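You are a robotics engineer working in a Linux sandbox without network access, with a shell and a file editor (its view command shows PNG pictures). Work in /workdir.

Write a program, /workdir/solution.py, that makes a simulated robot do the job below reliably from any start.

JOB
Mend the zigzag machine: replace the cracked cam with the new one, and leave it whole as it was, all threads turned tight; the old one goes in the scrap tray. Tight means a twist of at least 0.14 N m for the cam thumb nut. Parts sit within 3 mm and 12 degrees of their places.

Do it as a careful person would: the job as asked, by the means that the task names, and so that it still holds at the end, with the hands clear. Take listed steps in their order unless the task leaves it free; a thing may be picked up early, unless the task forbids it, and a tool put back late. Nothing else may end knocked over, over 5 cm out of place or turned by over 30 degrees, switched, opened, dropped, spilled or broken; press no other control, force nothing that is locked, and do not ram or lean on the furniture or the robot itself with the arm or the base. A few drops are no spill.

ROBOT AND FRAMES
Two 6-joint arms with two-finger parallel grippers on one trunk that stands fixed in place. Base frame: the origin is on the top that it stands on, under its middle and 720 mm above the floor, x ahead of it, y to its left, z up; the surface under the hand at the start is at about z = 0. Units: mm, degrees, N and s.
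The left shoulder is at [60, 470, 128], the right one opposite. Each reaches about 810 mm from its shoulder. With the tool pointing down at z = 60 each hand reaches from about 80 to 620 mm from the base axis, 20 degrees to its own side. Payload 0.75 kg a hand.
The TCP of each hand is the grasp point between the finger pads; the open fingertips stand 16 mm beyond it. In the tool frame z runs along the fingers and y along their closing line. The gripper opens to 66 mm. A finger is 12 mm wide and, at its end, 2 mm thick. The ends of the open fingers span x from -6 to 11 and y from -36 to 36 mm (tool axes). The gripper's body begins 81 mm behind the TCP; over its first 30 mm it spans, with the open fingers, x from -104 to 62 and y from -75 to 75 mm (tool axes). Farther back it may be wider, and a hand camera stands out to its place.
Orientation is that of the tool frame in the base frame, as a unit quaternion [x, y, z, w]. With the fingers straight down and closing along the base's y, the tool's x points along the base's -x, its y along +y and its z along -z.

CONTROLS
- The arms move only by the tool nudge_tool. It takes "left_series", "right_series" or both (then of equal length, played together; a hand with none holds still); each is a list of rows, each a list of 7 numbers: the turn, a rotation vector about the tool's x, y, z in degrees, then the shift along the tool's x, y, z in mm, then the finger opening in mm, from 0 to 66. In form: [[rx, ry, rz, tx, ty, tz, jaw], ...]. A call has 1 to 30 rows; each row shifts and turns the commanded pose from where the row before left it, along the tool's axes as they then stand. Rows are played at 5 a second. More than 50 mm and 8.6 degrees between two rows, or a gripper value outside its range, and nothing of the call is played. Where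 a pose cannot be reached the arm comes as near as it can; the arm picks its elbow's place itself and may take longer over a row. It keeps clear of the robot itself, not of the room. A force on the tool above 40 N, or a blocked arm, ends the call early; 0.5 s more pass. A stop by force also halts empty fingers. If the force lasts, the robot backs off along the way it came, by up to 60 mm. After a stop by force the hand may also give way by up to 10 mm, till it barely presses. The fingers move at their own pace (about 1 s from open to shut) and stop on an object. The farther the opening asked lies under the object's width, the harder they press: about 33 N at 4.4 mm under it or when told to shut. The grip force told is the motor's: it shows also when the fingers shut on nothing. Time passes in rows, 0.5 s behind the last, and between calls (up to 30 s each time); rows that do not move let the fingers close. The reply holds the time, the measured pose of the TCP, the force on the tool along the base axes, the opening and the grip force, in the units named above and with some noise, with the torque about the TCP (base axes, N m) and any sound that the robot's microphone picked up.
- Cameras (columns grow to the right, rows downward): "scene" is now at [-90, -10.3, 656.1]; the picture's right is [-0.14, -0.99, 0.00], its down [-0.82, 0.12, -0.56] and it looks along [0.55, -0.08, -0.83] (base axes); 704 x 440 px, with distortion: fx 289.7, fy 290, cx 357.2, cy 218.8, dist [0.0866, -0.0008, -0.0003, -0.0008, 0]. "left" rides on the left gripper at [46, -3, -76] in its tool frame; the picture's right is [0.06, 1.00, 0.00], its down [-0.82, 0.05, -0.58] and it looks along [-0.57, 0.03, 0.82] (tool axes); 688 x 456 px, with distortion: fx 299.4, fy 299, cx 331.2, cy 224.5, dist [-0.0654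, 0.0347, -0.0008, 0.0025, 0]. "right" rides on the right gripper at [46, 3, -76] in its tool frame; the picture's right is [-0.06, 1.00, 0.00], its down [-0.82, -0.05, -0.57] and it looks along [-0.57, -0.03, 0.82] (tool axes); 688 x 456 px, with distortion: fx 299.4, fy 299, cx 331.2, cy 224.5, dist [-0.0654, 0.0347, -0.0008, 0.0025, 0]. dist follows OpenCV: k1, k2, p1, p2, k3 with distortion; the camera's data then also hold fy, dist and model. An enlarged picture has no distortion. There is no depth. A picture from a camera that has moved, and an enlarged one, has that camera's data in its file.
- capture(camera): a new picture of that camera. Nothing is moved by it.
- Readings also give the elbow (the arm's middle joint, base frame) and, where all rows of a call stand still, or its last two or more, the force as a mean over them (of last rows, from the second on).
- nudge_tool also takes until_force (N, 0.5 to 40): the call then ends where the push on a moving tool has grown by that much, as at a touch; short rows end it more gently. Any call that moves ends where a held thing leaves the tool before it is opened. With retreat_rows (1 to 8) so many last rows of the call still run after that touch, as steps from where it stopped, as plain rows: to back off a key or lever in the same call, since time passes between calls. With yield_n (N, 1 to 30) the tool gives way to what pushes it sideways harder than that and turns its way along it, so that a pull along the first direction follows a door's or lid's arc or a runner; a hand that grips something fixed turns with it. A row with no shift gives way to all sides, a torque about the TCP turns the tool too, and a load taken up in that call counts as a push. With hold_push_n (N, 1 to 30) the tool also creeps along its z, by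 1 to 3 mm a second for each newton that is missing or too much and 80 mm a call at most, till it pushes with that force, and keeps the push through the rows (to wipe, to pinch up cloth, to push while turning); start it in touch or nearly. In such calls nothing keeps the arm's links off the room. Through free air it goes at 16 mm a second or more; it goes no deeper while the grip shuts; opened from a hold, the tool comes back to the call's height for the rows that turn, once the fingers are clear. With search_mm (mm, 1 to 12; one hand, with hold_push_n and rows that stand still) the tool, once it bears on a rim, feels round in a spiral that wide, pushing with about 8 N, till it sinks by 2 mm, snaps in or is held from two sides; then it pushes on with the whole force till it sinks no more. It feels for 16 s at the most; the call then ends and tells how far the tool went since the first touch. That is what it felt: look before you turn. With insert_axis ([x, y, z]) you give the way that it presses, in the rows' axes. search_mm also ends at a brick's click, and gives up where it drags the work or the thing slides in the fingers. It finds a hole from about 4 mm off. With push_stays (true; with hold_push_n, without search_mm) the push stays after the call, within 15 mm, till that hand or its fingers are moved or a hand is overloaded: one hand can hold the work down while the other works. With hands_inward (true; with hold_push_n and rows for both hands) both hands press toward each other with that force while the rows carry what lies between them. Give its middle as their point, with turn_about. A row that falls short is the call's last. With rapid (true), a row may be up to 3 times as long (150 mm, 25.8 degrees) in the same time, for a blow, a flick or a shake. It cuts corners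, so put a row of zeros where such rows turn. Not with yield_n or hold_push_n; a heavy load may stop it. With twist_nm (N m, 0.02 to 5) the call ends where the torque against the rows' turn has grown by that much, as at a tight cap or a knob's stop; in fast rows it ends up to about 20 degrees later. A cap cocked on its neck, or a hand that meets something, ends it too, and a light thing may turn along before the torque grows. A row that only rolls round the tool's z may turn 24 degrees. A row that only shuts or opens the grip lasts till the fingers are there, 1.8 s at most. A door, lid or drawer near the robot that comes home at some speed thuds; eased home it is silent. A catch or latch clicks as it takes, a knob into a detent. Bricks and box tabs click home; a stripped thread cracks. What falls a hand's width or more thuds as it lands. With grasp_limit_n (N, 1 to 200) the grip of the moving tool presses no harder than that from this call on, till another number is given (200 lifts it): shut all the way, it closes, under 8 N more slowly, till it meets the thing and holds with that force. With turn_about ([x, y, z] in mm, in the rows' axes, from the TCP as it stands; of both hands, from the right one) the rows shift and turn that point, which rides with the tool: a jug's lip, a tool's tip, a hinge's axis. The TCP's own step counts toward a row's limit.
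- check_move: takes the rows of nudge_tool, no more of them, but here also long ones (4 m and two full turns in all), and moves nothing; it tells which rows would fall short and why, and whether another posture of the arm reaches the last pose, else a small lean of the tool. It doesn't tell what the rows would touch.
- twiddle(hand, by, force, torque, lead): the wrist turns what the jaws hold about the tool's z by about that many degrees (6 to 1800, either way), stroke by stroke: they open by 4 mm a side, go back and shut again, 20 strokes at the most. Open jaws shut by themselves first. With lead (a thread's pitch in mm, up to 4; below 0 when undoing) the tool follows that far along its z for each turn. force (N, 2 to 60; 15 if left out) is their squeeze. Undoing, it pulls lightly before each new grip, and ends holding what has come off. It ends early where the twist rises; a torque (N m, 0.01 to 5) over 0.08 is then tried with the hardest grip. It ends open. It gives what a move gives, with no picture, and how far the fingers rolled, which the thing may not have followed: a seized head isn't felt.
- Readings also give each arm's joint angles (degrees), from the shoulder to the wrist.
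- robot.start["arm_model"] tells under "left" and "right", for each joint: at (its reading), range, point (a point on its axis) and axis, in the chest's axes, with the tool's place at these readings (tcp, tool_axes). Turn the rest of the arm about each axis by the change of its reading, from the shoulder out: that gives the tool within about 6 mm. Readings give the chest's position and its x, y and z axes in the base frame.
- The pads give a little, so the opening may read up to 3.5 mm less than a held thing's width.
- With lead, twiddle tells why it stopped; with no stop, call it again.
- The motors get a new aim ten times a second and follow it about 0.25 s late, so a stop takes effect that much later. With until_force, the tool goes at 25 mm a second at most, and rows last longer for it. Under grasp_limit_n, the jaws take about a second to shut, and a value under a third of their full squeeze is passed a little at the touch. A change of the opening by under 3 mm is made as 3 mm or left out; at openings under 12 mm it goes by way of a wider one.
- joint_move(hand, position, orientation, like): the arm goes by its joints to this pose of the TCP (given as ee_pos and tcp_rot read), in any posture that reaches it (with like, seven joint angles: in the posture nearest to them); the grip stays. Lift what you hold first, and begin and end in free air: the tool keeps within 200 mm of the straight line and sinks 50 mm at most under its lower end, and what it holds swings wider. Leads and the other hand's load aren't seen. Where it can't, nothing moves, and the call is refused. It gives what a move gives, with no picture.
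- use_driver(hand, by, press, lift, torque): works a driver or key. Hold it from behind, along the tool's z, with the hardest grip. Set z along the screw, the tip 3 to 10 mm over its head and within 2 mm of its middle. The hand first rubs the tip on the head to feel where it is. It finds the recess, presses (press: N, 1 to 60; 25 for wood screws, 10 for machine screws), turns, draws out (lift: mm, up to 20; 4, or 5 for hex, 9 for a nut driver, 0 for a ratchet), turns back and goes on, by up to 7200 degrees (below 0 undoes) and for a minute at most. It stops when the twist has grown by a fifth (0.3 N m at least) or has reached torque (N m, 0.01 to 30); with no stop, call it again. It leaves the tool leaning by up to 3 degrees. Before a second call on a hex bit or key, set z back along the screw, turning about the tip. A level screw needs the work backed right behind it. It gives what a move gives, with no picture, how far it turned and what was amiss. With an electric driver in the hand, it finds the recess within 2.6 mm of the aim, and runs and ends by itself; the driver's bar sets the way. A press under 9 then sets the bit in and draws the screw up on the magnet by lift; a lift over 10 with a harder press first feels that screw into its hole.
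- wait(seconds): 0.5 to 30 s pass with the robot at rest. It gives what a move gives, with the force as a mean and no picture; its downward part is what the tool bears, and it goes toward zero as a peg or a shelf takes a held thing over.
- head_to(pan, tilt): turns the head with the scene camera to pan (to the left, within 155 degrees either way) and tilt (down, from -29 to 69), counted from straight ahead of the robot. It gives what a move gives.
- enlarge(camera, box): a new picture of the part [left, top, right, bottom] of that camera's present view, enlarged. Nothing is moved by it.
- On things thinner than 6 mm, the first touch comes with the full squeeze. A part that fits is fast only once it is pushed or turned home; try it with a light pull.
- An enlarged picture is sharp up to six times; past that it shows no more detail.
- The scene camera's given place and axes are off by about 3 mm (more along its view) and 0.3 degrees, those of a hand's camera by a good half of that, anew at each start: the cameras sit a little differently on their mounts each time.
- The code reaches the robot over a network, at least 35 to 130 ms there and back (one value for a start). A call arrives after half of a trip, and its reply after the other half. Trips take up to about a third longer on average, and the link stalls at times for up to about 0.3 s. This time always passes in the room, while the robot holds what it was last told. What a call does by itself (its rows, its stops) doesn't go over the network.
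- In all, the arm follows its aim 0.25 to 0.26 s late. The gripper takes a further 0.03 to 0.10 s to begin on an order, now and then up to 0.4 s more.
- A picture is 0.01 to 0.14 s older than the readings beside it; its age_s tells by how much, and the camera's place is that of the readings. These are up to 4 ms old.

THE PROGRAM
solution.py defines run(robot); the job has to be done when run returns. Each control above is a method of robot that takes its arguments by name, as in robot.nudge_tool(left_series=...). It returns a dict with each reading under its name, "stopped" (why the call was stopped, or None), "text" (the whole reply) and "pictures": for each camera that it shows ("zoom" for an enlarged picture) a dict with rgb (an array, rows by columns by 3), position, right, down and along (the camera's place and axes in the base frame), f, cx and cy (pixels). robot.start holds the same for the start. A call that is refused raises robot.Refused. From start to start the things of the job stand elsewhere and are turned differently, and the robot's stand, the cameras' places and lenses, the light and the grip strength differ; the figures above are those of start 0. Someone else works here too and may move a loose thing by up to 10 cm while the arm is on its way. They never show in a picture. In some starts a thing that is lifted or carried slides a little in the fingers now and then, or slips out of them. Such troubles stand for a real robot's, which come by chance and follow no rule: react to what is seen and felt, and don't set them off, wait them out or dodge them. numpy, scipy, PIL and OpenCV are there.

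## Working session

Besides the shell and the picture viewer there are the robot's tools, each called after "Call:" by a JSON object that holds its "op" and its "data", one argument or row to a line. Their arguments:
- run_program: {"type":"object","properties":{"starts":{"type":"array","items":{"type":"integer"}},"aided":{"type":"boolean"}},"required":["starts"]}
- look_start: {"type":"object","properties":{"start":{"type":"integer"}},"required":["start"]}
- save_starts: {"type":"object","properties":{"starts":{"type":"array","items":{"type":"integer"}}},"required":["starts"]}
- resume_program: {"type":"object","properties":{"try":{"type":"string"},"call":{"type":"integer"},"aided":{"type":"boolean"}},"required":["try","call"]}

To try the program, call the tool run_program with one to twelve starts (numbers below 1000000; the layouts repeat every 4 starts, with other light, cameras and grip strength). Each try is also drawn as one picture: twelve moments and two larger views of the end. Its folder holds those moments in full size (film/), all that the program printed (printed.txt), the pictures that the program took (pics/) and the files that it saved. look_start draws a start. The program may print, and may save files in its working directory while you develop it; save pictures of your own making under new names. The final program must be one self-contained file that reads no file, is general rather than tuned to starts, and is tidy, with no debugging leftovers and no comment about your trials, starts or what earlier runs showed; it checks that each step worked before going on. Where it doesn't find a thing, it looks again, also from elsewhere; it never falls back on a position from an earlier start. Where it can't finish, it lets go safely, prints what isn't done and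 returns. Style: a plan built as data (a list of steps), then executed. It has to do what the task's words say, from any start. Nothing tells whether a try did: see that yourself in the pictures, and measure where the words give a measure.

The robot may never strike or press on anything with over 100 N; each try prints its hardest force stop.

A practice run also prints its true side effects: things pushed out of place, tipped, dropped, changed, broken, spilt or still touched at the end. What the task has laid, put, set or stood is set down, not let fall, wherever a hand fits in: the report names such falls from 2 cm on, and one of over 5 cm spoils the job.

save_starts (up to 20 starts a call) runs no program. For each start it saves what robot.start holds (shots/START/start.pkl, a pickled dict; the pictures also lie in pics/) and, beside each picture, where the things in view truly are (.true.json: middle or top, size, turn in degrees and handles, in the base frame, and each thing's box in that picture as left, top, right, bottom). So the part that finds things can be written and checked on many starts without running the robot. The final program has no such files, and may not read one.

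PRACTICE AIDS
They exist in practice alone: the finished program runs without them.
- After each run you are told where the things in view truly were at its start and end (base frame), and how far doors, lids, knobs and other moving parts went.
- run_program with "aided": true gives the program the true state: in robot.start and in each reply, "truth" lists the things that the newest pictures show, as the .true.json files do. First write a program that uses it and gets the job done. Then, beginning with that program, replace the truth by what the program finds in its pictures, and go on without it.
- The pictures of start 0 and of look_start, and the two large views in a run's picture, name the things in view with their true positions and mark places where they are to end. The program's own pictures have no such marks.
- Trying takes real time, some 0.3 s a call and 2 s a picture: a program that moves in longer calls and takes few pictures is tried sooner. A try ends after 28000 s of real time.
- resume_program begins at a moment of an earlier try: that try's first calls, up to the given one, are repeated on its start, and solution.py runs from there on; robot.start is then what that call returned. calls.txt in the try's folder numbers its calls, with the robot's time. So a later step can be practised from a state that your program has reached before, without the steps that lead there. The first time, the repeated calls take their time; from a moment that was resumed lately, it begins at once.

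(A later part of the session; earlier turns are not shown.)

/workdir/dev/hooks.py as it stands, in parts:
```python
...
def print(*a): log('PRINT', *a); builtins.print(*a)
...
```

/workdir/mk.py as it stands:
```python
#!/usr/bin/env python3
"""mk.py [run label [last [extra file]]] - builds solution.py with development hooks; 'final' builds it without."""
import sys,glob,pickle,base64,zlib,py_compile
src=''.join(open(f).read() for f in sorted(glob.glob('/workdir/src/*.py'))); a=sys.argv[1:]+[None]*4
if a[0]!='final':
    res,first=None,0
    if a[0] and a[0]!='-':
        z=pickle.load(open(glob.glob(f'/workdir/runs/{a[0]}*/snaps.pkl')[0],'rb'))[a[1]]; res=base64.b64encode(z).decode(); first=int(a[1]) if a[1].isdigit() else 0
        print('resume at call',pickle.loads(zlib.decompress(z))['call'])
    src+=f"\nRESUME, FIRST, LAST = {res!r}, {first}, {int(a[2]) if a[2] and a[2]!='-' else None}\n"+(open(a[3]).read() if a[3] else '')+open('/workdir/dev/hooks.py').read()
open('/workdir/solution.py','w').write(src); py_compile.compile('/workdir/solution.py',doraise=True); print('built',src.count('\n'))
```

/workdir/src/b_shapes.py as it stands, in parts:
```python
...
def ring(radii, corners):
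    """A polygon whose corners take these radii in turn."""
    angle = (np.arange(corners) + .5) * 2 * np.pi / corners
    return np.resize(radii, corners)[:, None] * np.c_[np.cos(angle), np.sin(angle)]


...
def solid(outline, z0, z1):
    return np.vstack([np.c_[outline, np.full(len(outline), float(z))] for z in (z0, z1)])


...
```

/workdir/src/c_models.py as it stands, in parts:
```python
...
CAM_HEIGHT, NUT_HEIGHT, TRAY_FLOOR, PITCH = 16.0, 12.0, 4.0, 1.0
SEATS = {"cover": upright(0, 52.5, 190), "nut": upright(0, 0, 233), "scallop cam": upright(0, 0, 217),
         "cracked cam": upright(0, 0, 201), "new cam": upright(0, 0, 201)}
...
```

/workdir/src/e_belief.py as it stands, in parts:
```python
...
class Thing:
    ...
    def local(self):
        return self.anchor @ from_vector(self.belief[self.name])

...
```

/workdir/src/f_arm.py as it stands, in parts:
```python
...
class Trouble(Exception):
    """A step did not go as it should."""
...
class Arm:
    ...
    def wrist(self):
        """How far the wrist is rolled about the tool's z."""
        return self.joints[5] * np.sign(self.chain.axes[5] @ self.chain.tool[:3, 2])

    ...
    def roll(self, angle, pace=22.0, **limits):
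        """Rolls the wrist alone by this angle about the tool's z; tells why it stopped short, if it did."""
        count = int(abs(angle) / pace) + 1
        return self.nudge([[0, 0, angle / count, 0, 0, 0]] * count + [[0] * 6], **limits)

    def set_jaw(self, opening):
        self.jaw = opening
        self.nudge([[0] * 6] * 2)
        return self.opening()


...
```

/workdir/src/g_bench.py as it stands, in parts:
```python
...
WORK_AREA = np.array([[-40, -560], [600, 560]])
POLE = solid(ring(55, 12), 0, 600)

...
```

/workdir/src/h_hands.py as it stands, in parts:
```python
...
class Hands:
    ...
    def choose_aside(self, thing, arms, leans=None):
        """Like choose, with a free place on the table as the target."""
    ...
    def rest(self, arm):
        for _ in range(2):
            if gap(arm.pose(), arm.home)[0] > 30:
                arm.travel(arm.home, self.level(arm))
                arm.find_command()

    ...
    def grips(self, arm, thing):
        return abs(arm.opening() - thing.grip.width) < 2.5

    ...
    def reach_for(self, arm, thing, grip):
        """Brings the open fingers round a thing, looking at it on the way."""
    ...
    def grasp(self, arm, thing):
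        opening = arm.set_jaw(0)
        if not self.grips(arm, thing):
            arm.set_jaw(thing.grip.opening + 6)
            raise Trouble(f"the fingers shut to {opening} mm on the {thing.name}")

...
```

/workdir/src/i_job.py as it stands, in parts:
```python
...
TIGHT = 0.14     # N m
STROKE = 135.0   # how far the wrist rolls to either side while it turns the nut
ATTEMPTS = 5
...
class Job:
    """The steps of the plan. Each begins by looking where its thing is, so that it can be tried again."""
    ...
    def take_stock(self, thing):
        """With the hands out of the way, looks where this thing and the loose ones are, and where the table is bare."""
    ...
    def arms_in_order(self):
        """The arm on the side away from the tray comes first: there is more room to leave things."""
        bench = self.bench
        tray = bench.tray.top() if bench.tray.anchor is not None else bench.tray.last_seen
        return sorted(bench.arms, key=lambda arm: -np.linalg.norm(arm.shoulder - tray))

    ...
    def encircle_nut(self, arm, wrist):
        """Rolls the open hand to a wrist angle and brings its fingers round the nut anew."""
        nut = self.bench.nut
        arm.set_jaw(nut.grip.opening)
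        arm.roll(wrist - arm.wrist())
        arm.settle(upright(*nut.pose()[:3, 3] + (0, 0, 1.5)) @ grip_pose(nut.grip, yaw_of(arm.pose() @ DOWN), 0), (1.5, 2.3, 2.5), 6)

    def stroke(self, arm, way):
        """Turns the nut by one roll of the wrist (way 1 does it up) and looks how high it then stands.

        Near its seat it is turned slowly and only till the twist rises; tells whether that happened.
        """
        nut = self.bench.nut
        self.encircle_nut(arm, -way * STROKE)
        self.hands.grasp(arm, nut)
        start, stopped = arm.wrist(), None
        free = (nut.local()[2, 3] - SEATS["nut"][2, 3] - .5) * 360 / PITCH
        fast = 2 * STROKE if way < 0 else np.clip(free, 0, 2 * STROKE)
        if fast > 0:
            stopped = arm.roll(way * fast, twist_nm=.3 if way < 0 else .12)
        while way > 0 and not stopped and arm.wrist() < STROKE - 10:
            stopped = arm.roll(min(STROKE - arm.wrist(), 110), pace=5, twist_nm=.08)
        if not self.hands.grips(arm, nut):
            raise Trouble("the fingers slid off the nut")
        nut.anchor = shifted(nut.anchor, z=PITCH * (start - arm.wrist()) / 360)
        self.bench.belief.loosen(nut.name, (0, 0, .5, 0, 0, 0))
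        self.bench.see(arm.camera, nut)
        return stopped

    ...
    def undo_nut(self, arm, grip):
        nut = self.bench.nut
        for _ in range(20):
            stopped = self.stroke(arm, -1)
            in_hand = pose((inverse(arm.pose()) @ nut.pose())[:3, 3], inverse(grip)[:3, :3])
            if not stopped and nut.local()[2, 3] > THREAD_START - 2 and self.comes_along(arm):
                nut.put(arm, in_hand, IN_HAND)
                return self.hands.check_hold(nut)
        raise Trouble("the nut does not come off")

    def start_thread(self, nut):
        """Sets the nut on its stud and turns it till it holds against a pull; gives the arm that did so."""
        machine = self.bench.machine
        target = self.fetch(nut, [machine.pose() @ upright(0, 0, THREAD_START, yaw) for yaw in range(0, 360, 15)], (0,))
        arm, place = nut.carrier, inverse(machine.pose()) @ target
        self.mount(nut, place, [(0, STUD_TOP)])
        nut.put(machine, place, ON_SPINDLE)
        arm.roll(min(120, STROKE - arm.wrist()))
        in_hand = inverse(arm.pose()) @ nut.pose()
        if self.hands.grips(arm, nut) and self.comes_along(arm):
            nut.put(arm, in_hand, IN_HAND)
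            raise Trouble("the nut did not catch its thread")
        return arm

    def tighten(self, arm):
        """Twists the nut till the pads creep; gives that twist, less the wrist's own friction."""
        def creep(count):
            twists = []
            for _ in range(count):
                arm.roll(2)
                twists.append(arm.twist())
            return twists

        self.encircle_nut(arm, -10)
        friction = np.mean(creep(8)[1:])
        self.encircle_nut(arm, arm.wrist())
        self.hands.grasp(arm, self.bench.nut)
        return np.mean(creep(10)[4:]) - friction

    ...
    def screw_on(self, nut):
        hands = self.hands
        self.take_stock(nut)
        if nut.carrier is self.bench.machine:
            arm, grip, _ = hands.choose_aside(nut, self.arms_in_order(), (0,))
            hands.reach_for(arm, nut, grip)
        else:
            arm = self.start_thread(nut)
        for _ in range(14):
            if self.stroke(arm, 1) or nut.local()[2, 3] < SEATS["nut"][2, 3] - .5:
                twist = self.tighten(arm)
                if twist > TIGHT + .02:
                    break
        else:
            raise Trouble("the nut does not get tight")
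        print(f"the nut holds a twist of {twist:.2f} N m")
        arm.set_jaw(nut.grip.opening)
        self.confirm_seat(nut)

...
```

```bash
cd /workdir; cat > ed.py <<'E'
def sub(f,a,b):
    import glob
    f=glob.glob(f'/workdir/src/{f}_*.py')[0] if len(f)==1 else f
    s=open(f).read(); assert s.count(a)==1,(f,a,s.count(a)); open(f,'w').write(s.replace(a,b))
def cut(f,a,b,new):
    import glob
    f=glob.glob(f'/workdir/src/{f}_*.py')[0] if len(f)==1 else f
    s=open(f).read(); assert s.count(a)==1,(f,a,s.count(a)); i=s.index(a); j=s.index(b,i+1); open(f,'w').write(s[:i]+new+s[j:])
E
python3 - <<'E'
from ed import *
sub('g',"POLE = solid(ring(55, 12), 0, 600)","POLE = solid(ring(48, 12), 0, 300)")
cut('i','    def stroke(self','        if not self.hands.grips(arm, nut):\n            raise Trouble("the fingers slid','''    def stroke(self, arm, angle, **limits):
        """Takes a new grip, turns the nut by this angle (above zero does it up) and looks how high it then stands."""
        nut = self.bench.nut
        self.encircle_nut(arm, -angle / 2)
        self.hands.grasp(arm, nut)
        start = arm.wrist()
        stopped = arm.roll(angle, **limits)
''')
sub('i',"stopped = self.stroke(arm, -1)","stopped = self.stroke(arm, -STROKE)")
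sub('i',"STROKE = 135.0   # how far the wrist rolls to either side while it turns the nut","STROKE = 270.0   # how far the wrist turns the nut with one grip")
sub('i',"arm.roll(min(120, STROKE - arm.wrist()))","arm.roll(min(120, STROKE / 2 - arm.wrist()))")
sub('i','''"""Twists the nut till the pads creep; gives that twist, less the wrist's own friction."""''','''"""Twists the nut till the pads creep; gives the highest twist, less the wrist's own friction."""''')
sub('i',"return np.mean(creep(10)[4:]) - friction","return np.convolve(creep(10), np.ones(4) / 4, \"valid\").max() - friction")
cut('i','        for _ in range(14):\n','        else:\n            raise Trouble("the nut does not get tight")','''        for _ in range(18):
            left = (nut.local()[2, 3] - SEATS["nut"][2, 3]) * 360 / PITCH
            if left > 270:
                self.stroke(arm, min(left - 170, STROKE), twist_nm=.12)
            elif self.stroke(arm, 140, pace=5, twist_nm=.08) or left < -150:
                twist = self.tighten(arm)
                if twist > TIGHT + .04:
                    break
''')
E
cat > dev/t7.py <<'E'

def experiment(robot):
    job = Job(robot); b = job.bench; nut = b.nut; hands = job.hands
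    def breakaway(arm, label):
        job.encircle_nut(arm, 10)
        f = []
        for _ in range(8): arm.roll(-.7); f.append(arm.twist())
        job.encircle_nut(arm, arm.wrist()); hands.grasp(arm, nut)
        t = []
        for _ in range(24): arm.roll(-.5); t.append(f"{arm.twist():.2f}@{_state['truth']['cam thumb nut']['yaw'] + 90:.0f}")
        builtins.print(label, 'friction', np.mean(f[2:]).round(3), *t)
    job.take_stock(nut)
    arm, grip, _ = hands.choose_aside(nut, job.arms_in_order(), (0,))
    hands.reach_for(arm, nut, grip)
    breakaway(arm, 'original')
    for k in range(2):
        job.stroke(arm, -60)
        while not job.stroke(arm, 140, pace=5, twist_nm=.08): pass
        builtins.print('tightened', job.tighten(arm))
        breakaway(arm, 'mine')
    arm.set_jaw(34); hands.rest(arm)
E
./mk.py 023_start9 2 - dev/t7.py
```

```text
resume at call 37
built 1669
```

Call:
{"op": "resume_program", "data": {
  "try": "023_start9",
  "call": 37,
  "aided": true
}}

```text
start 9: the program ran to its end; ended at 274 s after 211 calls; force stops 0; side effects: none; picture: runs/024_start9/film.png
truly, at the start (base frame, mm): new cam middle [165.0, 320.0, 8.0], turned -65.0 degrees; top cover middle [195.0, 57.0, 230.0], turned -90.0 degrees; scrap tray top [145.0, -260.0, 4.0], turned -90.0 degrees; leaflet middle [425.0, -315.0, 133.0], turned -81.0 degrees; fabric bolt middle [360.0, -800.0, 203.0], turned -91.0 degrees; scrap tray middle [145.0, -260.0, 13.0], turned -90.0 degrees
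truly, at the end (base frame, mm): new cam middle [165.0, 320.0, 8.0], turned -65.0 degrees; scallop cam middle [195.0, 5.0, 225.0], turned -90.0 degrees; top cover middle [428.0, 476.0, 40.0], turned 31.0 degrees; cam thumb nut middle [195.0, 5.0, 239.0], turned -92.0 degrees; cracked cam middle [195.0, 5.0, 209.0], turned -90.0 degrees; scrap tray top [145.0, -260.0, 4.0], turned -90.0 degrees; leaflet middle [425.0, -315.0, 133.0], turned -81.0 degrees; fabric bolt middle [360.0, -800.0, 203.0], turned -91.0 degrees; scrap tray middle [145.0, -260.0, 13.0], turned -90.0 degrees
original friction -0.064 -0.24@0 -0.27@0 -0.22@1 -0.27@1 -0.25@2 -0.17@2 -0.25@3 -0.23@3 -0.21@4 -0.29@4 -0.22@5 -0.21@5 -0.17@6 -0.19@6 -0.20@6 -0.17@7 -0.17@8 -0.15@8 -0.15@8 -0.15@9 -0.11@9 -0.13@10 -0.15@10 -0.20@11
tightened 0.2548123231003543
mine friction -0.061 -0.38@-5 -0.33@-5 -0.31@-4 -0.35@-4 -0.35@-4 -0.36@-4 -0.36@-4 -0.38@-4 -0.35@-4 -0.34@-4 -0.36@-4 -0.35@-3 -0.32@-3 -0.32@-3 -0.30@-3 -0.33@-3 -0.32@-3 -0.31@-3 -0.31@-3 -0.33@-3 -0.31@-2 -0.30@-2 -0.30@-2 -0.30@-2
tightened 0.29387648278706313
mine friction -0.068 0.11@-4 -0.10@-4 -0.36@-4 -0.30@-4 -0.31@-4 -0.31@-4 -0.35@-4 -0.31@-4 -0.32@-4 -0.31@-3 -0.29@-3 -0.33@-3 -0.27@-3 -0.32@-3 -0.33@-3 -0.31@-3 -0.28@-3 -0.24@-3 -0.28@-3 -0.27@-2 -0.29@-2 -0.28@-2 -0.29@-2 -0.20@-2
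```

```bash
cd /workdir; ./mk.py
```

```text
built 1648
```

Call:
{"op": "run_program", "data": {
  "starts": [11,12,13,14,15,16,17,18,19,20,21,22],
  "aided": true
}}

```text
start 11: the program ran to its end; ended at 727 s after 525 calls; force stops 0; side effects: none; picture: runs/025_start11/film.png
truly, at the start (base frame, mm): new cam middle [165.0, 320.0, 8.0], turned -65.0 degrees; top cover middle [195.0, 57.0, 230.0], turned -90.0 degrees; scrap tray top [145.0, -260.0, 4.0], turned -90.0 degrees; leaflet middle [427.0, -336.0, 133.0], turned -93.0 degrees; fabric bolt middle [360.0, -800.0, 203.0], turned -91.0 degrees; scrap tray middle [145.0, -260.0, 13.0], turned -90.0 degrees
truly, at the end (base frame, mm): top cover middle [195.0, 57.0, 230.0], turned -90.0 degrees; cracked cam middle [146.0, -259.0, 12.0], turned -130.0 degrees; scrap tray top [145.0, -260.0, 4.0], turned -90.0 degrees; leaflet middle [427.0, -336.0, 133.0], turned -93.0 degrees; fabric bolt middle [360.0, -800.0, 203.0], turned -91.0 degrees; scrap tray middle [145.0, -260.0, 13.0], turned -90.0 degrees
lay the cracked cam in the scrap tray: the tray is not where it was
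the nut holds a twist of 0.30 N m
Done: the new cam is in, the machine is whole and the cracked cam lies in the tray.

start 12: the program ran to its end; ended at 677 s after 491 calls; force stops 0; side effects: none; picture: runs/025_start12/film.png
truly, at the start (base frame, mm): new cam middle [165.0, 320.0, 8.0], turned -65.0 degrees; top cover middle [195.0, 57.0, 230.0], turned -90.0 degrees; scrap tray top [145.0, -260.0, 4.0], turned -90.0 degrees; leaflet middle [411.0, -307.0, 133.0], turned -86.0 degrees; fabric bolt middle [360.0, -800.0, 203.0], turned -91.0 degrees; scrap tray middle [145.0, -260.0, 13.0], turned -90.0 degrees
truly, at the end (base frame, mm): top cover middle [195.0, 57.0, 230.0], turned -90.0 degrees; cracked cam middle [147.0, -258.0, 12.0], turned -91.0 degrees; scrap tray top [145.0, -260.0, 4.0], turned -90.0 degrees; leaflet middle [411.0, -307.0, 133.0], turned -86.0 degrees; fabric bolt middle [360.0, -800.0, 203.0], turned -91.0 degrees; scrap tray middle [145.0, -260.0, 13.0], turned -90.0 degrees
the nut holds a twist of 0.27 N m
Done: the new cam is in, the machine is whole and the cracked cam lies in the tray.

start 13: the program ran to its end; ended at 666 s after 454 calls; force stops 0; side effects: none; picture: runs/025_start13/film.png
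truly, at the start (base frame, mm): new cam middle [165.0, 320.0, 8.0], turned -65.0 degrees; top cover middle [195.0, 57.0, 230.0], turned -90.0 degrees; scrap tray top [145.0, -260.0, 4.0], turned -90.0 degrees; leaflet middle [425.0, -315.0, 133.0], turned -81.0 degrees; fabric bolt middle [360.0, -800.0, 203.0], turned -91.0 degrees; scrap tray middle [145.0, -260.0, 13.0], turned -90.0 degrees
truly, at the end (base frame, mm): top cover middle [195.0, 57.0, 230.0], turned -90.0 degrees; cracked cam middle [148.0, -256.0, 12.0], turned -111.0 degrees; scrap tray top [145.0, -260.0, 4.0], turned -90.0 degrees; leaflet middle [425.0, -315.0, 133.0], turned -81.0 degrees; fabric bolt middle [360.0, -800.0, 203.0], turned -91.0 degrees; scrap tray middle [145.0, -260.0, 13.0], turned -90.0 degrees
the nut holds a twist of 0.30 N m
Done: the new cam is in, the machine is whole and the cracked cam lies in the tray.

start 14: the program ran to its end; ended at 663 s after 474 calls; force stops 0; side effects: none; picture: runs/025_start14/film.png
truly, at the start (base frame, mm): new cam middle [165.0, 320.0, 8.0], turned -65.0 degrees; top cover middle [195.0, 57.0, 230.0], turned -90.0 degrees; scrap tray top [145.0, -260.0, 4.0], turned -90.0 degrees; leaflet middle [464.0, -315.0, 133.0], turned -74.0 degrees; fabric bolt middle [360.0, -800.0, 203.0], turned -91.0 degrees; scrap tray middle [145.0, -260.0, 13.0], turned -90.0 degrees
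truly, at the end (base frame, mm): top cover middle [195.0, 58.0, 230.0], turned -90.0 degrees; cracked cam middle [150.0, -257.0, 12.0], turned -112.0 degrees; scrap tray top [145.0, -260.0, 4.0], turned -90.0 degrees; leaflet middle [464.0, -315.0, 133.0], turned -74.0 degrees; fabric bolt middle [360.0, -800.0, 203.0], turned -91.0 degrees; scrap tray middle [145.0, -260.0, 13.0], turned -90.0 degrees
the nut holds a twist of 0.21 N m
Done: the new cam is in, the machine is whole and the cracked cam lies in the tray.

start 15: the program ran to its end; ended at 760 s after 528 calls; force stops 0; side effects: none; picture: runs/025_start15/film.png
truly, at the start (base frame, mm): new cam middle [165.0, 320.0, 8.0], turned -65.0 degrees; top cover middle [195.0, 57.0, 230.0], turned -90.0 degrees; scrap tray top [145.0, -260.0, 4.0], turned -90.0 degrees; leaflet middle [427.0, -336.0, 133.0], turned -93.0 degrees; fabric bolt middle [360.0, -800.0, 203.0], turned -91.0 degrees; scrap tray middle [145.0, -260.0, 13.0], turned -90.0 degrees
truly, at the end (base frame, mm): top cover middle [194.0, 57.0, 230.0], turned -90.0 degrees; cracked cam middle [149.0, -258.0, 12.0], turned -111.0 degrees; scrap tray top [145.0, -260.0, 4.0], turned -90.0 degrees; leaflet middle [427.0, -336.0, 133.0], turned -93.0 degrees; fabric bolt middle [360.0, -800.0, 203.0], turned -91.0 degrees; scrap tray middle [145.0, -260.0, 13.0], turned -90.0 degrees
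the nut holds a twist of 0.25 N m
Done: the new cam is in, the machine is whole and the cracked cam lies in the tray.

start 16: the program ran to its end; ended at 643 s after 476 calls; force stops 0; side effects: none; picture: runs/025_start16/film.png
truly, at the start (base frame, mm): new cam middle [165.0, 320.0, 8.0], turned -65.0 degrees; top cover middle [195.0, 57.0, 230.0], turned -90.0 degrees; scrap tray top [145.0, -260.0, 4.0], turned -90.0 degrees; leaflet middle [411.0, -307.0, 133.0], turned -86.0 degrees; fabric bolt middle [360.0, -800.0, 203.0], turned -91.0 degrees; scrap tray middle [145.0, -260.0, 13.0], turned -90.0 degrees
truly, at the end (base frame, mm): top cover middle [195.0, 57.0, 230.0], turned -90.0 degrees; cracked cam middle [148.0, -259.0, 12.0], turned -111.0 degrees; scrap tray top [145.0, -260.0, 4.0], turned -90.0 degrees; leaflet middle [411.0, -307.0, 133.0], turned -86.0 degrees; fabric bolt middle [360.0, -800.0, 203.0], turned -91.0 degrees; scrap tray middle [145.0, -260.0, 13.0], turned -90.0 degrees
the nut holds a twist of 0.22 N m
Done: the new cam is in, the machine is whole and the cracked cam lies in the tray.

start 17: the program ran to its end; ended at 661 s after 477 calls; force stops 0; side effects: none; picture: runs/025_start17/film.png
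truly, at the start (base frame, mm): new cam middle [165.0, 320.0, 8.0], turned -65.0 degrees; top cover middle [195.0, 57.0, 230.0], turned -90.0 degrees; scrap tray top [145.0, -260.0, 4.0], turned -90.0 degrees; leaflet middle [425.0, -315.0, 133.0], turned -81.0 degrees; fabric bolt middle [360.0, -800.0, 203.0], turned -91.0 degrees; scrap tray middle [145.0, -260.0, 13.0], turned -90.0 degrees
truly, at the end (base frame, mm): top cover middle [195.0, 57.0, 230.0], turned -90.0 degrees; cracked cam middle [147.0, -256.0, 12.0], turned -111.0 degrees; scrap tray top [145.0, -260.0, 4.0], turned -90.0 degrees; leaflet middle [425.0, -315.0, 133.0], turned -81.0 degrees; fabric bolt middle [360.0, -800.0, 203.0], turned -91.0 degrees; scrap tray middle [145.0, -260.0, 13.0], turned -90.0 degrees
the nut holds a twist of 0.26 N m
Done: the new cam is in, the machine is whole and the cracked cam lies in the tray.

start 18: the program ran to its end; ended at 695 s after 467 calls; force stops 0; side effects: none; picture: runs/025_start18/film.png
truly, at the start (base frame, mm): new cam middle [165.0, 320.0, 8.0], turned -65.0 degrees; top cover middle [195.0, 57.0, 230.0], turned -90.0 degrees; scrap tray top [145.0, -260.0, 4.0], turned -90.0 degrees; leaflet middle [464.0, -315.0, 133.0], turned -74.0 degrees; fabric bolt middle [360.0, -800.0, 203.0], turned -91.0 degrees; scrap tray middle [145.0, -260.0, 13.0], turned -90.0 degrees
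truly, at the end (base frame, mm): top cover middle [195.0, 58.0, 230.0], turned -90.0 degrees; cracked cam middle [150.0, -257.0, 12.0], turned -111.0 degrees; scrap tray top [145.0, -260.0, 4.0], turned -90.0 degrees; leaflet middle [464.0, -315.0, 133.0], turned -74.0 degrees; fabric bolt middle [360.0, -800.0, 203.0], turned -91.0 degrees; scrap tray middle [145.0, -260.0, 13.0], turned -90.0 degrees
the nut holds a twist of 0.18 N m
Done: the new cam is in, the machine is whole and the cracked cam lies in the tray.

start 19: the program ran to its end; ended at 719 s after 516 calls; force stops 0; side effects: none; picture: runs/025_start19/film.png
truly, at the start (base frame, mm): new cam middle [165.0, 320.0, 8.0], turned -65.0 degrees; top cover middle [195.0, 57.0, 230.0], turned -90.0 degrees; scrap tray top [145.0, -260.0, 4.0], turned -90.0 degrees; leaflet middle [427.0, -336.0, 133.0], turned -93.0 degrees; fabric bolt middle [360.0, -800.0, 203.0], turned -91.0 degrees; scrap tray middle [145.0, -260.0, 13.0], turned -90.0 degrees
truly, at the end (base frame, mm): top cover middle [194.0, 58.0, 230.0], turned -90.0 degrees; cracked cam middle [149.0, -257.0, 12.0], turned -111.0 degrees; scrap tray top [145.0, -260.0, 4.0], turned -90.0 degrees; leaflet middle [427.0, -336.0, 133.0], turned -93.0 degrees; fabric bolt middle [360.0, -800.0, 203.0], turned -91.0 degrees; scrap tray middle [145.0, -260.0, 13.0], turned -90.0 degrees
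fit the new cam: the new cam is not where it was
the nut holds a twist of 0.22 N m
Done: the new cam is in, the machine is whole and the cracked cam lies in the tray.

start 20: the program ran to its end; ended at 672 s after 495 calls; force stops 0; side effects: none; picture: runs/025_start20/film.png
truly, at the start (base frame, mm): new cam middle [165.0, 320.0, 8.0], turned -65.0 degrees; top cover middle [195.0, 57.0, 230.0], turned -90.0 degrees; scrap tray top [145.0, -260.0, 4.0], turned -90.0 degrees; leaflet middle [411.0, -307.0, 133.0], turned -86.0 degrees; fabric bolt middle [360.0, -800.0, 203.0], turned -91.0 degrees; scrap tray middle [145.0, -260.0, 13.0], turned -90.0 degrees
truly, at the end (base frame, mm): top cover middle [195.0, 58.0, 230.0], turned -90.0 degrees; cracked cam middle [149.0, -256.0, 12.0], turned -111.0 degrees; scrap tray top [145.0, -260.0, 4.0], turned -90.0 degrees; leaflet middle [411.0, -307.0, 133.0], turned -86.0 degrees; fabric bolt middle [360.0, -800.0, 203.0], turned -91.0 degrees; scrap tray middle [145.0, -260.0, 13.0], turned -90.0 degrees
the nut holds a twist of 0.27 N m
Done: the new cam is in, the machine is whole and the cracked cam lies in the tray.

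start 21: the program ran to its end; ended at 642 s after 481 calls; force stops 0; side effects: none; picture: runs/025_start21/film.png
truly, at the start (base frame, mm): new cam middle [165.0, 320.0, 8.0], turned -65.0 degrees; top cover middle [195.0, 57.0, 230.0], turned -90.0 degrees; scrap tray top [145.0, -260.0, 4.0], turned -90.0 degrees; leaflet middle [425.0, -315.0, 133.0], turned -81.0 degrees; fabric bolt middle [360.0, -800.0, 203.0], turned -91.0 degrees; scrap tray middle [145.0, -260.0, 13.0], turned -90.0 degrees
truly, at the end (base frame, mm): top cover middle [195.0, 58.0, 230.0], turned -90.0 degrees; cracked cam middle [149.0, -256.0, 12.0], turned -111.0 degrees; scrap tray top [145.0, -260.0, 4.0], turned -90.0 degrees; leaflet middle [425.0, -315.0, 133.0], turned -81.0 degrees; fabric bolt middle [360.0, -800.0, 203.0], turned -91.0 degrees; scrap tray middle [145.0, -260.0, 13.0], turned -90.0 degrees
the nut holds a twist of 0.29 N m
Done: the new cam is in, the machine is whole and the cracked cam lies in the tray.

start 22: the program ran to its end; ended at 193 s after 124 calls; force stops 0; side effects: zz nut is still touched; picture: runs/025_start22/film.png
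truly, at the start (base frame, mm): new cam middle [165.0, 320.0, 8.0], turned -65.0 degrees; top cover middle [195.0, 57.0, 230.0], turned -90.0 degrees; scrap tray top [145.0, -260.0, 4.0], turned -90.0 degrees; leaflet middle [464.0, -315.0, 133.0], turned -74.0 degrees; fabric bolt middle [360.0, -800.0, 203.0], turned -91.0 degrees; scrap tray middle [145.0, -260.0, 13.0], turned -90.0 degrees
truly, at the end (base frame, mm): new cam middle [165.0, 320.0, 8.0], turned -65.0 degrees; scallop cam middle [195.0, 5.0, 225.0], turned -90.0 degrees; top cover middle [562.0, 424.0, 40.0], turned 90.0 degrees; cam thumb nut middle [195.0, 10.0, 276.0], turned 135.0 degrees; cracked cam middle [195.0, 5.0, 209.0], turned -90.0 degrees; scrap tray top [145.0, -260.0, 4.0], turned -90.0 degrees; zigzag machine middle [195.0, 55.0, 122.0], turned -90.0 degrees; leaflet middle [464.0, -315.0, 133.0], turned -74.0 degrees; fabric bolt middle [360.0, -800.0, 203.0], turned -91.0 degrees; scrap tray middle [145.0, -260.0, 13.0], turned -90.0 degrees
undo the thumb nut: the left arm does not reach [197.   9. 292.]
while freeing the left hand: the left arm does not reach [197.   9. 292.]
while freeing the left hand: the left arm does not reach [197.   9. 292.]
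while freeing the left hand: the left arm does not reach [197.   9. 292.]
undo the thumb nut: the left arm does not reach [197.   9. 292.]
while freeing the left hand: the left arm does not reach [197.   9. 292.]
while freeing the left hand: the left arm does not reach [197.   9. 292.]
while freeing the left hand: the left arm does not reach [197.   9. 292.]
undo the thumb nut: the left arm does not reach [197.   9. 292.]
while freeing the left hand: the left arm does not reach [197.   9. 292.]
while freeing the left hand: the left arm does not reach [197.   9. 292.]
while freeing the left hand: the left arm does not reach [197.   9. 292.]
undo the thumb nut: the left arm does not reach [197.   9. 292.]
while freeing the left hand: the left arm does not reach [197.   9. 292.]
while freeing the left hand: the left arm does not reach [197.   9. 292.]
while freeing the left hand: the left arm does not reach [197.   9. 292.]
undo the thumb nut: the left arm does not reach [197.   9. 292.]
while freeing the left hand: the left arm does not reach [197.   9. 292.]
while freeing the left hand: the left arm does not reach [197.   9. 292.]
while freeing the left hand: the left arm does not reach [197.   9. 292.]
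Not done: undo the thumb nut; take the scallop cam off; lay the cracked cam in the scrap tray; fit the new cam; put the scallop cam back; screw the thumb nut on tight; put the cover back; see that the cracked cam still lies in the tray.
```

```bash
cd /workdir; for s in 11 12 13 14 15 16 17 18 19 20 21; do echo "== $s"; grep -E "WIGGLE|BAD|NOTE|choose (cover|scallop)" runs/025_start$s/log.txt | grep -v "torque grew" | cut -c1-150; done; grep -B12 -m1 PRINT runs/025_start22/log.txt | cut -c1-220
```

```text
== 11
[ 19] choose cover None cpu 0.0
[ 19] choose cover None cpu 0.0
[ 19] choose cover ('left', 'az', -90, 'lean', 10, array([556., 288.,   0., 180.,   0.])) cpu 0.0
[148] choose scallop cam ('left', 'az', -75, 'lean', 12, array([364., 480.,   0.,  80.,   0.])) cpu 0.5
[196]   see#66 tray by right: BAD sup 0.29 n 5 sh [0.29] step [ 0.8  0.4  0.3  0.1 -0.1 -0.1] m2 0.1  TRUE [145.0, -260.0, 13.0] yaw 0.0 tilt 0 z [0.0
[294] WIGGLE new cam to 231.4 depth 7 -> -7.4 TRUE [195.0, 5.0, 231.0] yaw 0.0 tilt 1 z [223.0, 239.0]
[309] choose scallop cam ('left', 'az', 6, 'lean', 12, array([192.54,   2.7 , 242.81,  -0.22,   0.03])) cpu 0.3
[481] choose cover ('left', 'az', 90, 'lean', 10, array([192.8 ,  55.15, 196.78,  -0.22,   0.06])) cpu 0.0
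== 12
[ 19] choose cover ('left', 'az', -90, 'lean', 10, array([508., 432.,   0.,  30.,   0.])) cpu 0.0
[136] choose scallop cam ('left', 'az', -75, 'lean', 12, array([332., 480.,   0.,  80.,   0.])) cpu 0.5
[264] choose scallop cam ('left', 'az', 5, 'lean', 12, array([197.8 ,   2.1 , 242.75,  -0.01,   0.09])) cpu 0.3
[447] choose cover ('left', 'az', -60, 'lean', 10, array([197.7 ,  54.81, 196.76,   0.02,   0.1 ])) cpu 0.0
== 13
[ 19] choose cover ('left', 'az', -90, 'lean', 10, array([508., 432.,   0.,  30.,   0.])) cpu 0.0
[129] choose scallop cam ('left', 'az', -75, 'lean', 12, array([332., 480.,   0.,  80.,   0.])) cpu 0.5
[229] WIGGLE new cam to 231.5 depth 7 -> -8.3 TRUE [195.0, 5.0, 230.0] yaw 0.0 tilt 0 z [222.0, 238.0]
[244] choose scallop cam ('left', 'az', 6, 'lean', 12, array([197.03,   4.35, 242.96,   0.05,   0.08])) cpu 0.3
[276] WIGGLE scallop cam to 231.5 depth 7 -> -8.1 TRUE [195.0, 5.0, 231.0] yaw 0.0 tilt 0 z [223.0, 239.0]
[324] WIGGLE nut to 242.9 depth 7 -> -3.6 TRUE [195.0, 5.0, 245.0] yaw 225.0 tilt 0 z [239.0, 251.0]
[415] choose cover ('left', 'az', -60, 'lean', 10, array([196.82,  57.03, 196.99,   0.08,   0.09])) cpu 0.0
== 14
[ 19] choose cover ('left', 'az', -90, 'lean', 10, array([524., 432.,   0.,  15.,   0.])) cpu 0.0
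[138] choose scallop cam ('left', 'az', -75, 'lean', 12, array([348., 480.,   0.,  80.,   0.])) cpu 0.4
[261] choose scallop cam ('left', 'az', 6, 'lean', 12, array([191.91,   8.1 , 242.5 ,   0.18,   0.08])) cpu 0.3
[300] WIGGLE scallop cam to 231.0 depth 7 -> -8.1 TRUE [195.0, 5.0, 231.0] yaw 0.0 tilt 0 z [223.0, 239.0]
[431] choose cover ('left', 'az', -74, 'lean', 10, array([191.81,  60.59, 196.49,   0.18,   0.09])) cpu 0.0
== 15
[ 19] choose cover ('left', 'az', -90, 'lean', 10, array([556., 432.,   0.,   0.,   0.])) cpu 0.0
[145] choose scallop cam ('left', 'az', -75, 'lean', 12, array([284., 384.,   0.,  60.,   0.])) cpu 0.4
[262] WIGGLE new cam to 231.6 depth 7 -> -8.6 TRUE [195.0, 5.0, 230.0] yaw 0.0 tilt 1 z [222.0, 238.0]
[277] choose scallop cam ('left', 'az', -29, 'lean', 12, array([193.53,   5.48, 243.02,   0.05,   0.08])) cpu 0.3
[351] WIGGLE nut to 243.0 depth 7 -> -4.2 TRUE [195.0, 5.0, 245.0] yaw 136.0 tilt 0 z [239.0, 251.0]
[484] choose cover ('left', 'az', -90, 'lean', 10, array([193.5 ,  57.92, 197.02,   0.05,   0.09])) cpu 0.0
== 16
[ 19] choose cover ('left', 'az', -90, 'lean', 10, array([540., 432.,   0.,  15.,   0.])) cpu 0.0
[143] choose scallop cam ('left', 'az', -75, 'lean', 12, array([348., 480.,   0.,  80.,   0.])) cpu 0.4
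[261] choose scallop cam ('left', 'az', 5, 'lean', 12, array([198.41,   3.61, 242.84,   0.1 ,   0.08])) cpu 0.3
[424] choose cover ('left', 'az', -75, 'lean', 10, array([198.19,  56.23, 196.85,   0.13,   0.09])) cpu 0.0
== 17
[ 19] choose cover ('left', 'az', -90, 'lean', 10, array([508., 448.,   0.,  30.,   0.])) cpu 0.0
[137] choose scallop cam ('left', 'az', -75, 'lean', 12, array([332., 480.,   0.,  80.,   0.])) cpu 0.4
[223]   see#81 new cam by left: BAD sup 0.36 n 17 sh [0.28 0.19 0.78] step [-1.   0.1 -0.6 -0.  -0.1  0.4] m2 3.7  TRUE [195.0, 3.0, 262.0] yaw 8.0 ti
[266] choose scallop cam ('left', 'az', 6, 'lean', 12, array([196.11,   6.89, 242.89,   0.2 ,   0.13])) cpu 0.3
[437] choose cover ('left', 'az', -60, 'lean', 10, array([195.88,  59.51, 196.96,   0.21,   0.13])) cpu 0.0
== 18
[ 19] choose cover ('left', 'az', -90, 'lean', 10, array([508., 432.,   0.,  30.,   0.])) cpu 0.0
[141] choose scallop cam ('left', 'az', -75, 'lean', 12, array([332., 480.,   0.,  80.,   0.])) cpu 0.4
[240] WIGGLE new cam to 231.3 depth 7 -> -8.0 TRUE [195.0, 5.0, 230.0] yaw 0.0 tilt 1 z [222.0, 239.0]
[255] choose scallop cam ('left', 'az', 6, 'lean', 12, array([194.16,   4.29, 242.74,   0.1 ,   0.1 ])) cpu 0.2
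[424] choose cover ('left', 'az', -60, 'lean', 10, array([194.  ,  56.9 , 196.81,   0.11,   0.12])) cpu 0.0
== 19
[ 19] choose cover ('left', 'az', -90, 'lean', 10, array([556., 432.,   0.,   0.,   0.])) cpu 0.0
[145] choose scallop cam ('left', 'az', -75, 'lean', 12, array([364., 480.,   0.,  80.,   0.])) cpu 0.4
[222]   see#78 new cam by left: BAD sup 0.04 n 2 sh [0.06 0.   0.  ] step [ 2.6 -0.7  1.1 -0.1 -0.4 -0. ] m2 1.8  TRUE [216.0, 330.0, 8.0] yaw 27.0 ti
[231]   see#85 new cam by scene: BAD sup 0.17 n 6 sh [0.18 0.   0.  ] step [ 3.8 -1.4  5.3  0.2  0.4 -1.5] m2 7.3  TRUE [216.0, 330.0, 8.0] yaw 27.0 t
[232]   see#86 new cam by scene: BAD sup 0.21 n 14 sh [0.17 0.5  0.  ] step [-4.9 -0.1 -8.1 -0.4  0.4  1.3] m2 13.4  TRUE [216.0, 330.0, 8.0] yaw 27.0
[289] choose scallop cam ('left', 'az', 5, 'lean', 12, array([194.26,   4.79, 242.72,  -0.01,   0.04])) cpu 0.3
[471] choose cover ('left', 'az', -89, 'lean', 10, array([194.28,  57.29, 196.69,   0.  ,   0.07])) cpu 0.0
== 20
[ 19] choose cover ('left', 'az', -90, 'lean', 10, array([508., 448.,   0.,  30.,   0.])) cpu 0.0
[149] choose scallop cam ('left', 'az', -75, 'lean', 12, array([348., 480.,   0.,  60.,   0.])) cpu 0.5
[276] choose scallop cam ('left', 'az', 0, 'lean', 12, array([197.37,   4.25, 243.  ,   0.17,   0.07])) cpu 0.3
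[451] choose cover ('left', 'az', -60, 'lean', 10, array([197.15,  56.86, 196.99,   0.19,   0.08])) cpu 0.0
== 21
[ 19] choose cover ('left', 'az', -90, 'lean', 10, array([556., 432.,   0.,   0.,   0.])) cpu 0.0
[140] choose scallop cam ('left', 'az', -75, 'lean', 12, array([364., 480.,   0.,  80.,   0.])) cpu 0.4
[260] choose scallop cam ('left', 'az', 5, 'lean', 12, array([195.86,   5.83, 242.93,   0.27,   0.06])) cpu 0.3
[438] choose cover ('left', 'az', -90, 'lean', 10, array([195.56,  58.46, 196.93,   0.28,   0.07])) cpu 0.0
[113]   l roll t=176 tips [197.2   9.  239.3] [271.] {} -> None T [-0.14, 0.05, 0.08] q [  74   30   41    1  109 -134] F [0.5, -2.8, -0.5] jaw 33.7/0.1
[114]   l trim t=178 tips [194.2   8.5 239.7] miss [ 1.2 -0.2 -2.7] [ 1.2  1.3 -0. ] q [  74   30   41    2  109 -134] F [2.1, -5.2, -0.1] jaw 33.7/0.1
[115]   l trim t=179 tips [194.6   9.  241.6] miss [ 1.7  0.3 -0.8] [1.1 1.  0.1] q [  74   30   41    1  109 -134] F [-0.6, 4.9, -7.1] jaw 33.7/0.1
[116]   l trim t=180 tips [193.9   8.6 243.2] miss [ 1.  -0.1  0.8] [0.9 1.1 0.1] q [  74   30   40    1  109 -134] F [-0.1, 2.8, -4.0] jaw 33.7/0.1
[117]   l set_jaw t=182 tips [193.7   8.  243.2] [0] {} -> 20.5 T [0.06, 0.02, -0.08] q [  74   30   40    1  109 -134] F [1.1, -0.9, 0.4] jaw 20.5/33.2
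[118]   l roll t=185 tips [196.8   8.7 244.7] [-270.] {} -> None T [-0.09, -0.16, -0.05] q [ 74  30  40   1 109 136] F [-1.6, 10.3, -2.9] jaw 20.7/32.7
[119]   see#32 nut by left: ok  sup 0.94 n 34 sh [0.95 0.94] step [-0.7  0.1  0.8 -0.   0.  -0.1] m2 0.1 -> [195.7   7.  239.2] yaw 0.5 tilt 0.1 TRUE [195.0, 5.0, 246.0] yaw 1.0 tilt 0 z [240.0, 252.0]
[120]   l glide t=187 tips [197.4   9.  251.1] miss [0.4 0.3 0.2] [-0.1 -0.  -0.1] q [ 74  31  37   1 111 136] F [-5.2, 17.8, -9.5] jaw 20.7/33.4
[121]   see#33 nut by left: ok  sup 0.97 n 36 sh [0.95 1.  ] step [-0.   0.   0.1 -0.   0.9 -0. ] m2 0.2 -> [195.7   7.  246.4] yaw 134.9 tilt 0.1 TRUE [194.0, 5.0, 253.0] yaw 1.0 tilt 0 z [247.0, 259.0]
[122]   l glide t=189 tips [197.6   8.2 255.7] miss [ 0.6 -0.5 -1. ] [ 0. -0. -0.] q [ 74  32  34   1 112 136] F [-2.9, 11.1, -6.8] jaw 20.7/33.1
[123]   l glide t=190 tips [197.6   7.9 274.8] miss [ 0.  -0.3 -0.7] [-0.2  0.1 -0.1] q [ 74  38  18   1 122 136] F [-2.1, 8.3, -3.9] jaw 20.7/33.1
[124]   l roll t=193 tips [197.2   8.1 275.2] [136.] {} -> None T [-0.05, -0.03, 0.16] q [ 74  42  11   1 126   1] F [-3.1, 5.7, -1.5] jaw 20.7/33.3
[124] PRINT undo the thumb nut: the left arm does not reach [197.   9. 292.]
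```

```bash
cd /workdir; grep -B8 -A14 -m1 PRINT runs/025_start11/log.txt | cut -c1-220;  grep -B8 -A14 -m1 PRINT runs/025_start19/log.txt | cut -c1-220
```

```text
[189]   see#63 machine by right: ok  sup 0.95 n 40 sh [0.88 1.   1.  ] step [-0.1 -0.1 -0.1 -0.   0.   0. ] m2 0.0 -> [195.5   2.1   0.1] yaw 0.2 tilt 0.0 
[190]   see#64 cracked cam by right: ok  sup 0.94 n 32 sh [0.92 0.   1.  ] step [ 0.1 -0.3  0.   0.  -0.  -0. ] m2 0.6 -> [195.    2.1 201.8] yaw 0.3 tilt 0.4 TRUE [195.0, 5.0, 209.0] yaw 0.0 tilt 0 z [201.0, 217.0]
[191]   r set_jaw t=269 tips [195.1   5.3 210.6] [0] {} -> 24.5 T [-0.13, -0.05, -0.15] q [75 19 66  0 82  0] F [3.9, 14.1, 4.4] jaw 24.5/33.2
[192]   see#65 cracked cam by right: ok  sup 0.87 n 26 sh [0.84 0.5  1.  ] step [-0.5 -0.1  0.1  0.  -0.1 -0.5] m2 0.3 -> [194.4   2.2 201.7] yaw -0.1 tilt 0.4 TRUE [195.0, 5.0, 209.0] yaw 0.0 tilt 0 z [201.0, 217.0]
[193]   r glide t=272 tips [194.7   3.8 259. ] miss [-0.3 -1.7 -1.8] [-0.3 -0.   0. ] q [75 21 53  0 92  0] F [-4.3, -15.1, -8.8] jaw 24.5/32.6
[194]   r glide t=277 tips [ 149.5 -262.7  126.8] miss [ 0.6 -1.2  3.9] [ 0.5 -0.2 -0.1] q [ 70 -32 136  -3  62  16] F [1.1, 0.4, 3.9] jaw 24.5/33.1
[195]   r trim t=278 tips [ 149.3 -262.6  124.6] miss [ 0.4 -1.1  1.7] [ 0.7 -0.2 -0.2] q [ 70 -32 137  -3  61  16] F [2.1, 4.5, 1.9] jaw 24.5/32.9
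[196]   see#66 tray by right: BAD sup 0.29 n 5 sh [0.29] step [ 0.8  0.4  0.3  0.1 -0.1 -0.1] m2 0.1  TRUE [145.0, -260.0, 13.0] yaw 0.0 tilt 0 z [0.0, 25.0]
[196] PRINT lay the cracked cam in the scrap tray: the tray is not where it was
[197]   r glide t=281 tips [ 147.5 -264.2  146.3] miss [-1.7 -1.5  1.9] [ 0.8 -0.1  0.5] q [ 70 -34 134  -2  65  15] F [-2.0, -0.6, -5.1] jaw 24.5/33.0
[197] choose cracked cam None cpu 0.3
[197] choose cracked cam None cpu 0.3
[197] choose cracked cam None cpu 0.3
[197] choose cracked cam None cpu 0.3
[197] choose cracked cam None cpu 0.3
[197] choose cracked cam ('right', 'az', 56, 'lean', 12, array([ 220., -400.,    0.,    0.,    0.])) cpu 0.3
[198]   r glide t=289 tips [ 223.5 -396.3   35.1] miss [2.8 0.4 1.4] [ 0.1 -0.6  0.2] q [ 12 -28 153  14  48 -72] F [1.8, -2.6, 3.8] jaw 24.5/33.3
[199]   r trim t=290 tips [ 223.  -396.4   34.9] miss [2.3 0.3 1.2] [ 0.2 -0.6  0.2] q [ 12 -28 153  14  48 -72] F [2.8, -1.8, 1.2] jaw 24.5/32.6
[200]   see#67 cracked cam by right: ok  sup 0.95 n 46 sh [0.91 1.   1.  ] step [ 0.   0.  -0.1 -0.  -0.  -0.2] m2 0.0 -> [ 222.3 -399.6   26. ] yaw 0.2 tilt 0.6 TRUE [230.0, -396.0, 35.0] yaw 0.0 tilt 1 z [27.0, 43.0]
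[201]   r glide t=292 tips [ 223.5 -397.    16.6] miss [ 2.8 -0.2  1.8] [-0.  -0.6 -0.2] q [ 12 -24 155  15  43 -73] F [1.2, -0.2, 4.7] jaw 24.5/32.8
[202]   r glide t=294 tips [ 224.4 -395.5    7.8] miss [3.7 1.2 4. ] [ 0.4 -1.1  0.1] q [ 12 -23 157  17  39 -75] F [-2.9, -4.6, 18.9] jaw 24.5/32.6
[202] PRESS cracked cam to 0.0 depth 5 -> -1.0 TRUE [231.0, -395.0, 8.0] yaw 0.0 tilt 0 z [0.0, 16.0]
[203]   r glide t=295 tips [ 225.8 -395.7    9.4] miss [ 1.5 -0.1  1.5] [ 0.  -0.6  0. ] q [ 12 -23 156  17  39 -75] F [3.6, 0.6, -2.6] jaw 24.5/33.6
[215]   see#73 nut by scene: ok  sup 0.95 n 42 sh [0.93 1.  ] step [-0.  0.  0.  0.  0.  0.] m2 0.0 -> [364.4 380.8  -0.1] yaw 59.8 tilt 0.0 TRUE [365.0, 381.0, 6.0] yaw 197.0 tilt 0 z [0.0, 12.0]
[216]   see#74 scallop cam by scene: ok  sup 0.98 n 60 sh [0.97 1.   1.  ] step [-0.   0.   0.  -0.   0.   0.2] m2 0.0 -> [367.2 477.2   0. ] yaw 80.3 tilt 0.1 TRUE [368.0, 477.0, 8.0] yaw 80.0 tilt 0 z [0.0, 16.0]
[217]   see#75 cracked cam by scene: ok  sup 0.93 n 57 sh [0.89 1.   1.  ] step [-0.1  0.   0.2 -0.  -0.   0.1] m2 0.2 -> [ 148.8 -257.5    4.5] yaw -21.5 tilt 0.2 TRUE [149.0, -257.0, 12.0] yaw -21.0 tilt 0 z [4.0, 20.0
[218]   see#76 tray by scene: ok  sup 1.00 n 44 sh [1.] step [-0. -0. -0.  0. -0.  0.] m2 0.0 -> [ 144.8 -261.     0.1] yaw 0.1 tilt 0.1 TRUE [145.0, -260.0, 13.0] yaw 0.0 tilt 0 z [0.0, 25.0]
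[219]   see#77 new cam by scene: ok  sup 0.91 n 56 sh [0.86 1.   1.  ] step [-0.  -0.   0.1  0.  -0.   0. ] m2 0.0 -> [164.  319.5   0.3] yaw 25.1 tilt 0.2 TRUE [165.0, 320.0, 8.0] yaw 25.0 tilt 0 z [0.0, 16.0]
[220] choose new cam ('left', 'az', -35, 'lean', 12, array([194.21,   4.82, 242.86,  -0.03,   0.03])) cpu 0.2
[221]   l glide t=320 tips [164.6 318.8  62.9] miss [-1.9  1.1  1.5] [-0.7 -0.3 -0. ] q [ 63 -37 152  -9  52  34] F [-0.5, -0.1, 3.8] jaw 36.5/0.1
[222]   see#78 new cam by left: BAD sup 0.04 n 2 sh [0.06 0.   0.  ] step [ 2.6 -0.7  1.1 -0.1 -0.4 -0. ] m2 1.8  TRUE [216.0, 330.0, 8.0] yaw 27.0 tilt 0 z [0.0, 16.0]
[222] PRINT fit the new cam: the new cam is not where it was
[223]   l glide t=326 tips [297.8 468.9 308.5] miss [-2.4 -1.3  1. ] [ 0.  -0.8 -0.4] q [  1 -21  92  -2 107   3] F [-4.5, -1.4, -5.5] jaw 36.5/0.2
[224] === STEP 5 fit the new cam t 326.6 cpu 30
[225]   see#79 machine by scene: ok  sup 1.00 n 100 sh [1. 1. 1.] step [-0.   0.  -0.1  0.   0.1 -0. ] m2 0.3 -> [194.2   5.   -0.2] yaw -0.0 tilt 0.0 
[226]   see#80 cover by scene: ok  sup 1.00 n 114 sh [1. 1.] step [ 0.1  0.  -0.1  0.   0.   0. ] m2 0.1 -> [560.1 431.   -0.3] yaw 0.5 tilt 0.2 TRUE [560.0, 431.0, 40.0] yaw 0.0 tilt 0 z [0.0, 80.0]
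[227]   see#81 nut by scene: ok  sup 0.98 n 43 sh [0.96 1.  ] step [ 0. -0.  0.  0.  0. -0.] m2 0.0 -> [364.5 380.8  -0.1] yaw 59.8 tilt 0.0 TRUE [365.0, 381.0, 6.0] yaw 197.0 tilt 0 z [0.0, 12.0]
[228]   see#82 scallop cam by scene: ok  sup 0.98 n 60 sh [0.97 1.   1.  ] step [-0.   0.   0.  -0.   0.   0.1] m2 0.0 -> [367.2 477.2   0. ] yaw 80.4 tilt 0.1 TRUE [368.0, 477.0, 8.0] yaw 80.0 tilt 0 z [0.0, 16.0]
[229]   see#83 cracked cam by scene: ok  sup 0.93 n 57 sh [0.89 1.   1.  ] step [-0.1  0.   0.2 -0.  -0.   0. ] m2 0.2 -> [ 148.8 -257.5    4.6] yaw -21.5 tilt 0.2 TRUE [149.0, -257.0, 12.0] yaw -21.0 tilt 0 z [4.0, 20.0
[230]   see#84 tray by scene: ok  sup 0.98 n 43 sh [0.98] step [ 0.  0. -0. -0. -0. -0.] m2 0.0 -> [ 144.9 -260.9    0.1] yaw 0.1 tilt 0.1 TRUE [145.0, -260.0, 13.0] yaw 0.0 tilt 0 z [0.0, 25.0]
[231]   see#85 new cam by scene: BAD sup 0.17 n 6 sh [0.18 0.   0.  ] step [ 3.8 -1.4  5.3  0.2  0.4 -1.5] m2 7.3  TRUE [216.0, 330.0, 8.0] yaw 27.0 tilt 0 z [0.0, 16.0]
[232]   see#86 new cam by scene: BAD sup 0.21 n 14 sh [0.17 0.5  0.  ] step [-4.9 -0.1 -8.1 -0.4  0.4  1.3] m2 13.4  TRUE [216.0, 330.0, 8.0] yaw 27.0 tilt 0 z [0.0, 16.0]
[234]   see#88 new cam by scene: ok  sup 0.93 n 57 sh [0.89 1.   1.  ] step [-0.  -0.   0.1  0.  -0.1  3. ] m2 0.3 -> [214.8 329.7   0.1] yaw 27.0 tilt 0.1 TRUE [216.0, 330.0, 8.0] yaw 27.0 tilt 0 z [0.0, 16.0]
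[235] choose new cam ('left', 'az', -33, 'lean', 12, array([194.27,   4.82, 242.79,  -0.03,   0.04])) cpu 0.2
[236]   l glide t=336 tips [215.3 328.   62.8] miss [-2.1  0.1  1.8] [-0.2 -0.5 -0.4] q [ 46 -30 149  -6  48  17] F [-1.8, -2.1, 3.4] jaw 36.5/0.1
[237]   see#89 new cam by left: ok  sup 1.00 n 61 sh [1. 1. 1.] step [-0.3 -0.4  0.4  0.  -0.1 -0.6] m2 0.7 -> [214.7 329.7   0.1] yaw 26.7 tilt 0.1 TRUE [216.0, 330.0, 8.0] yaw 27.0 tilt 0 z [0.0, 16.0]
```

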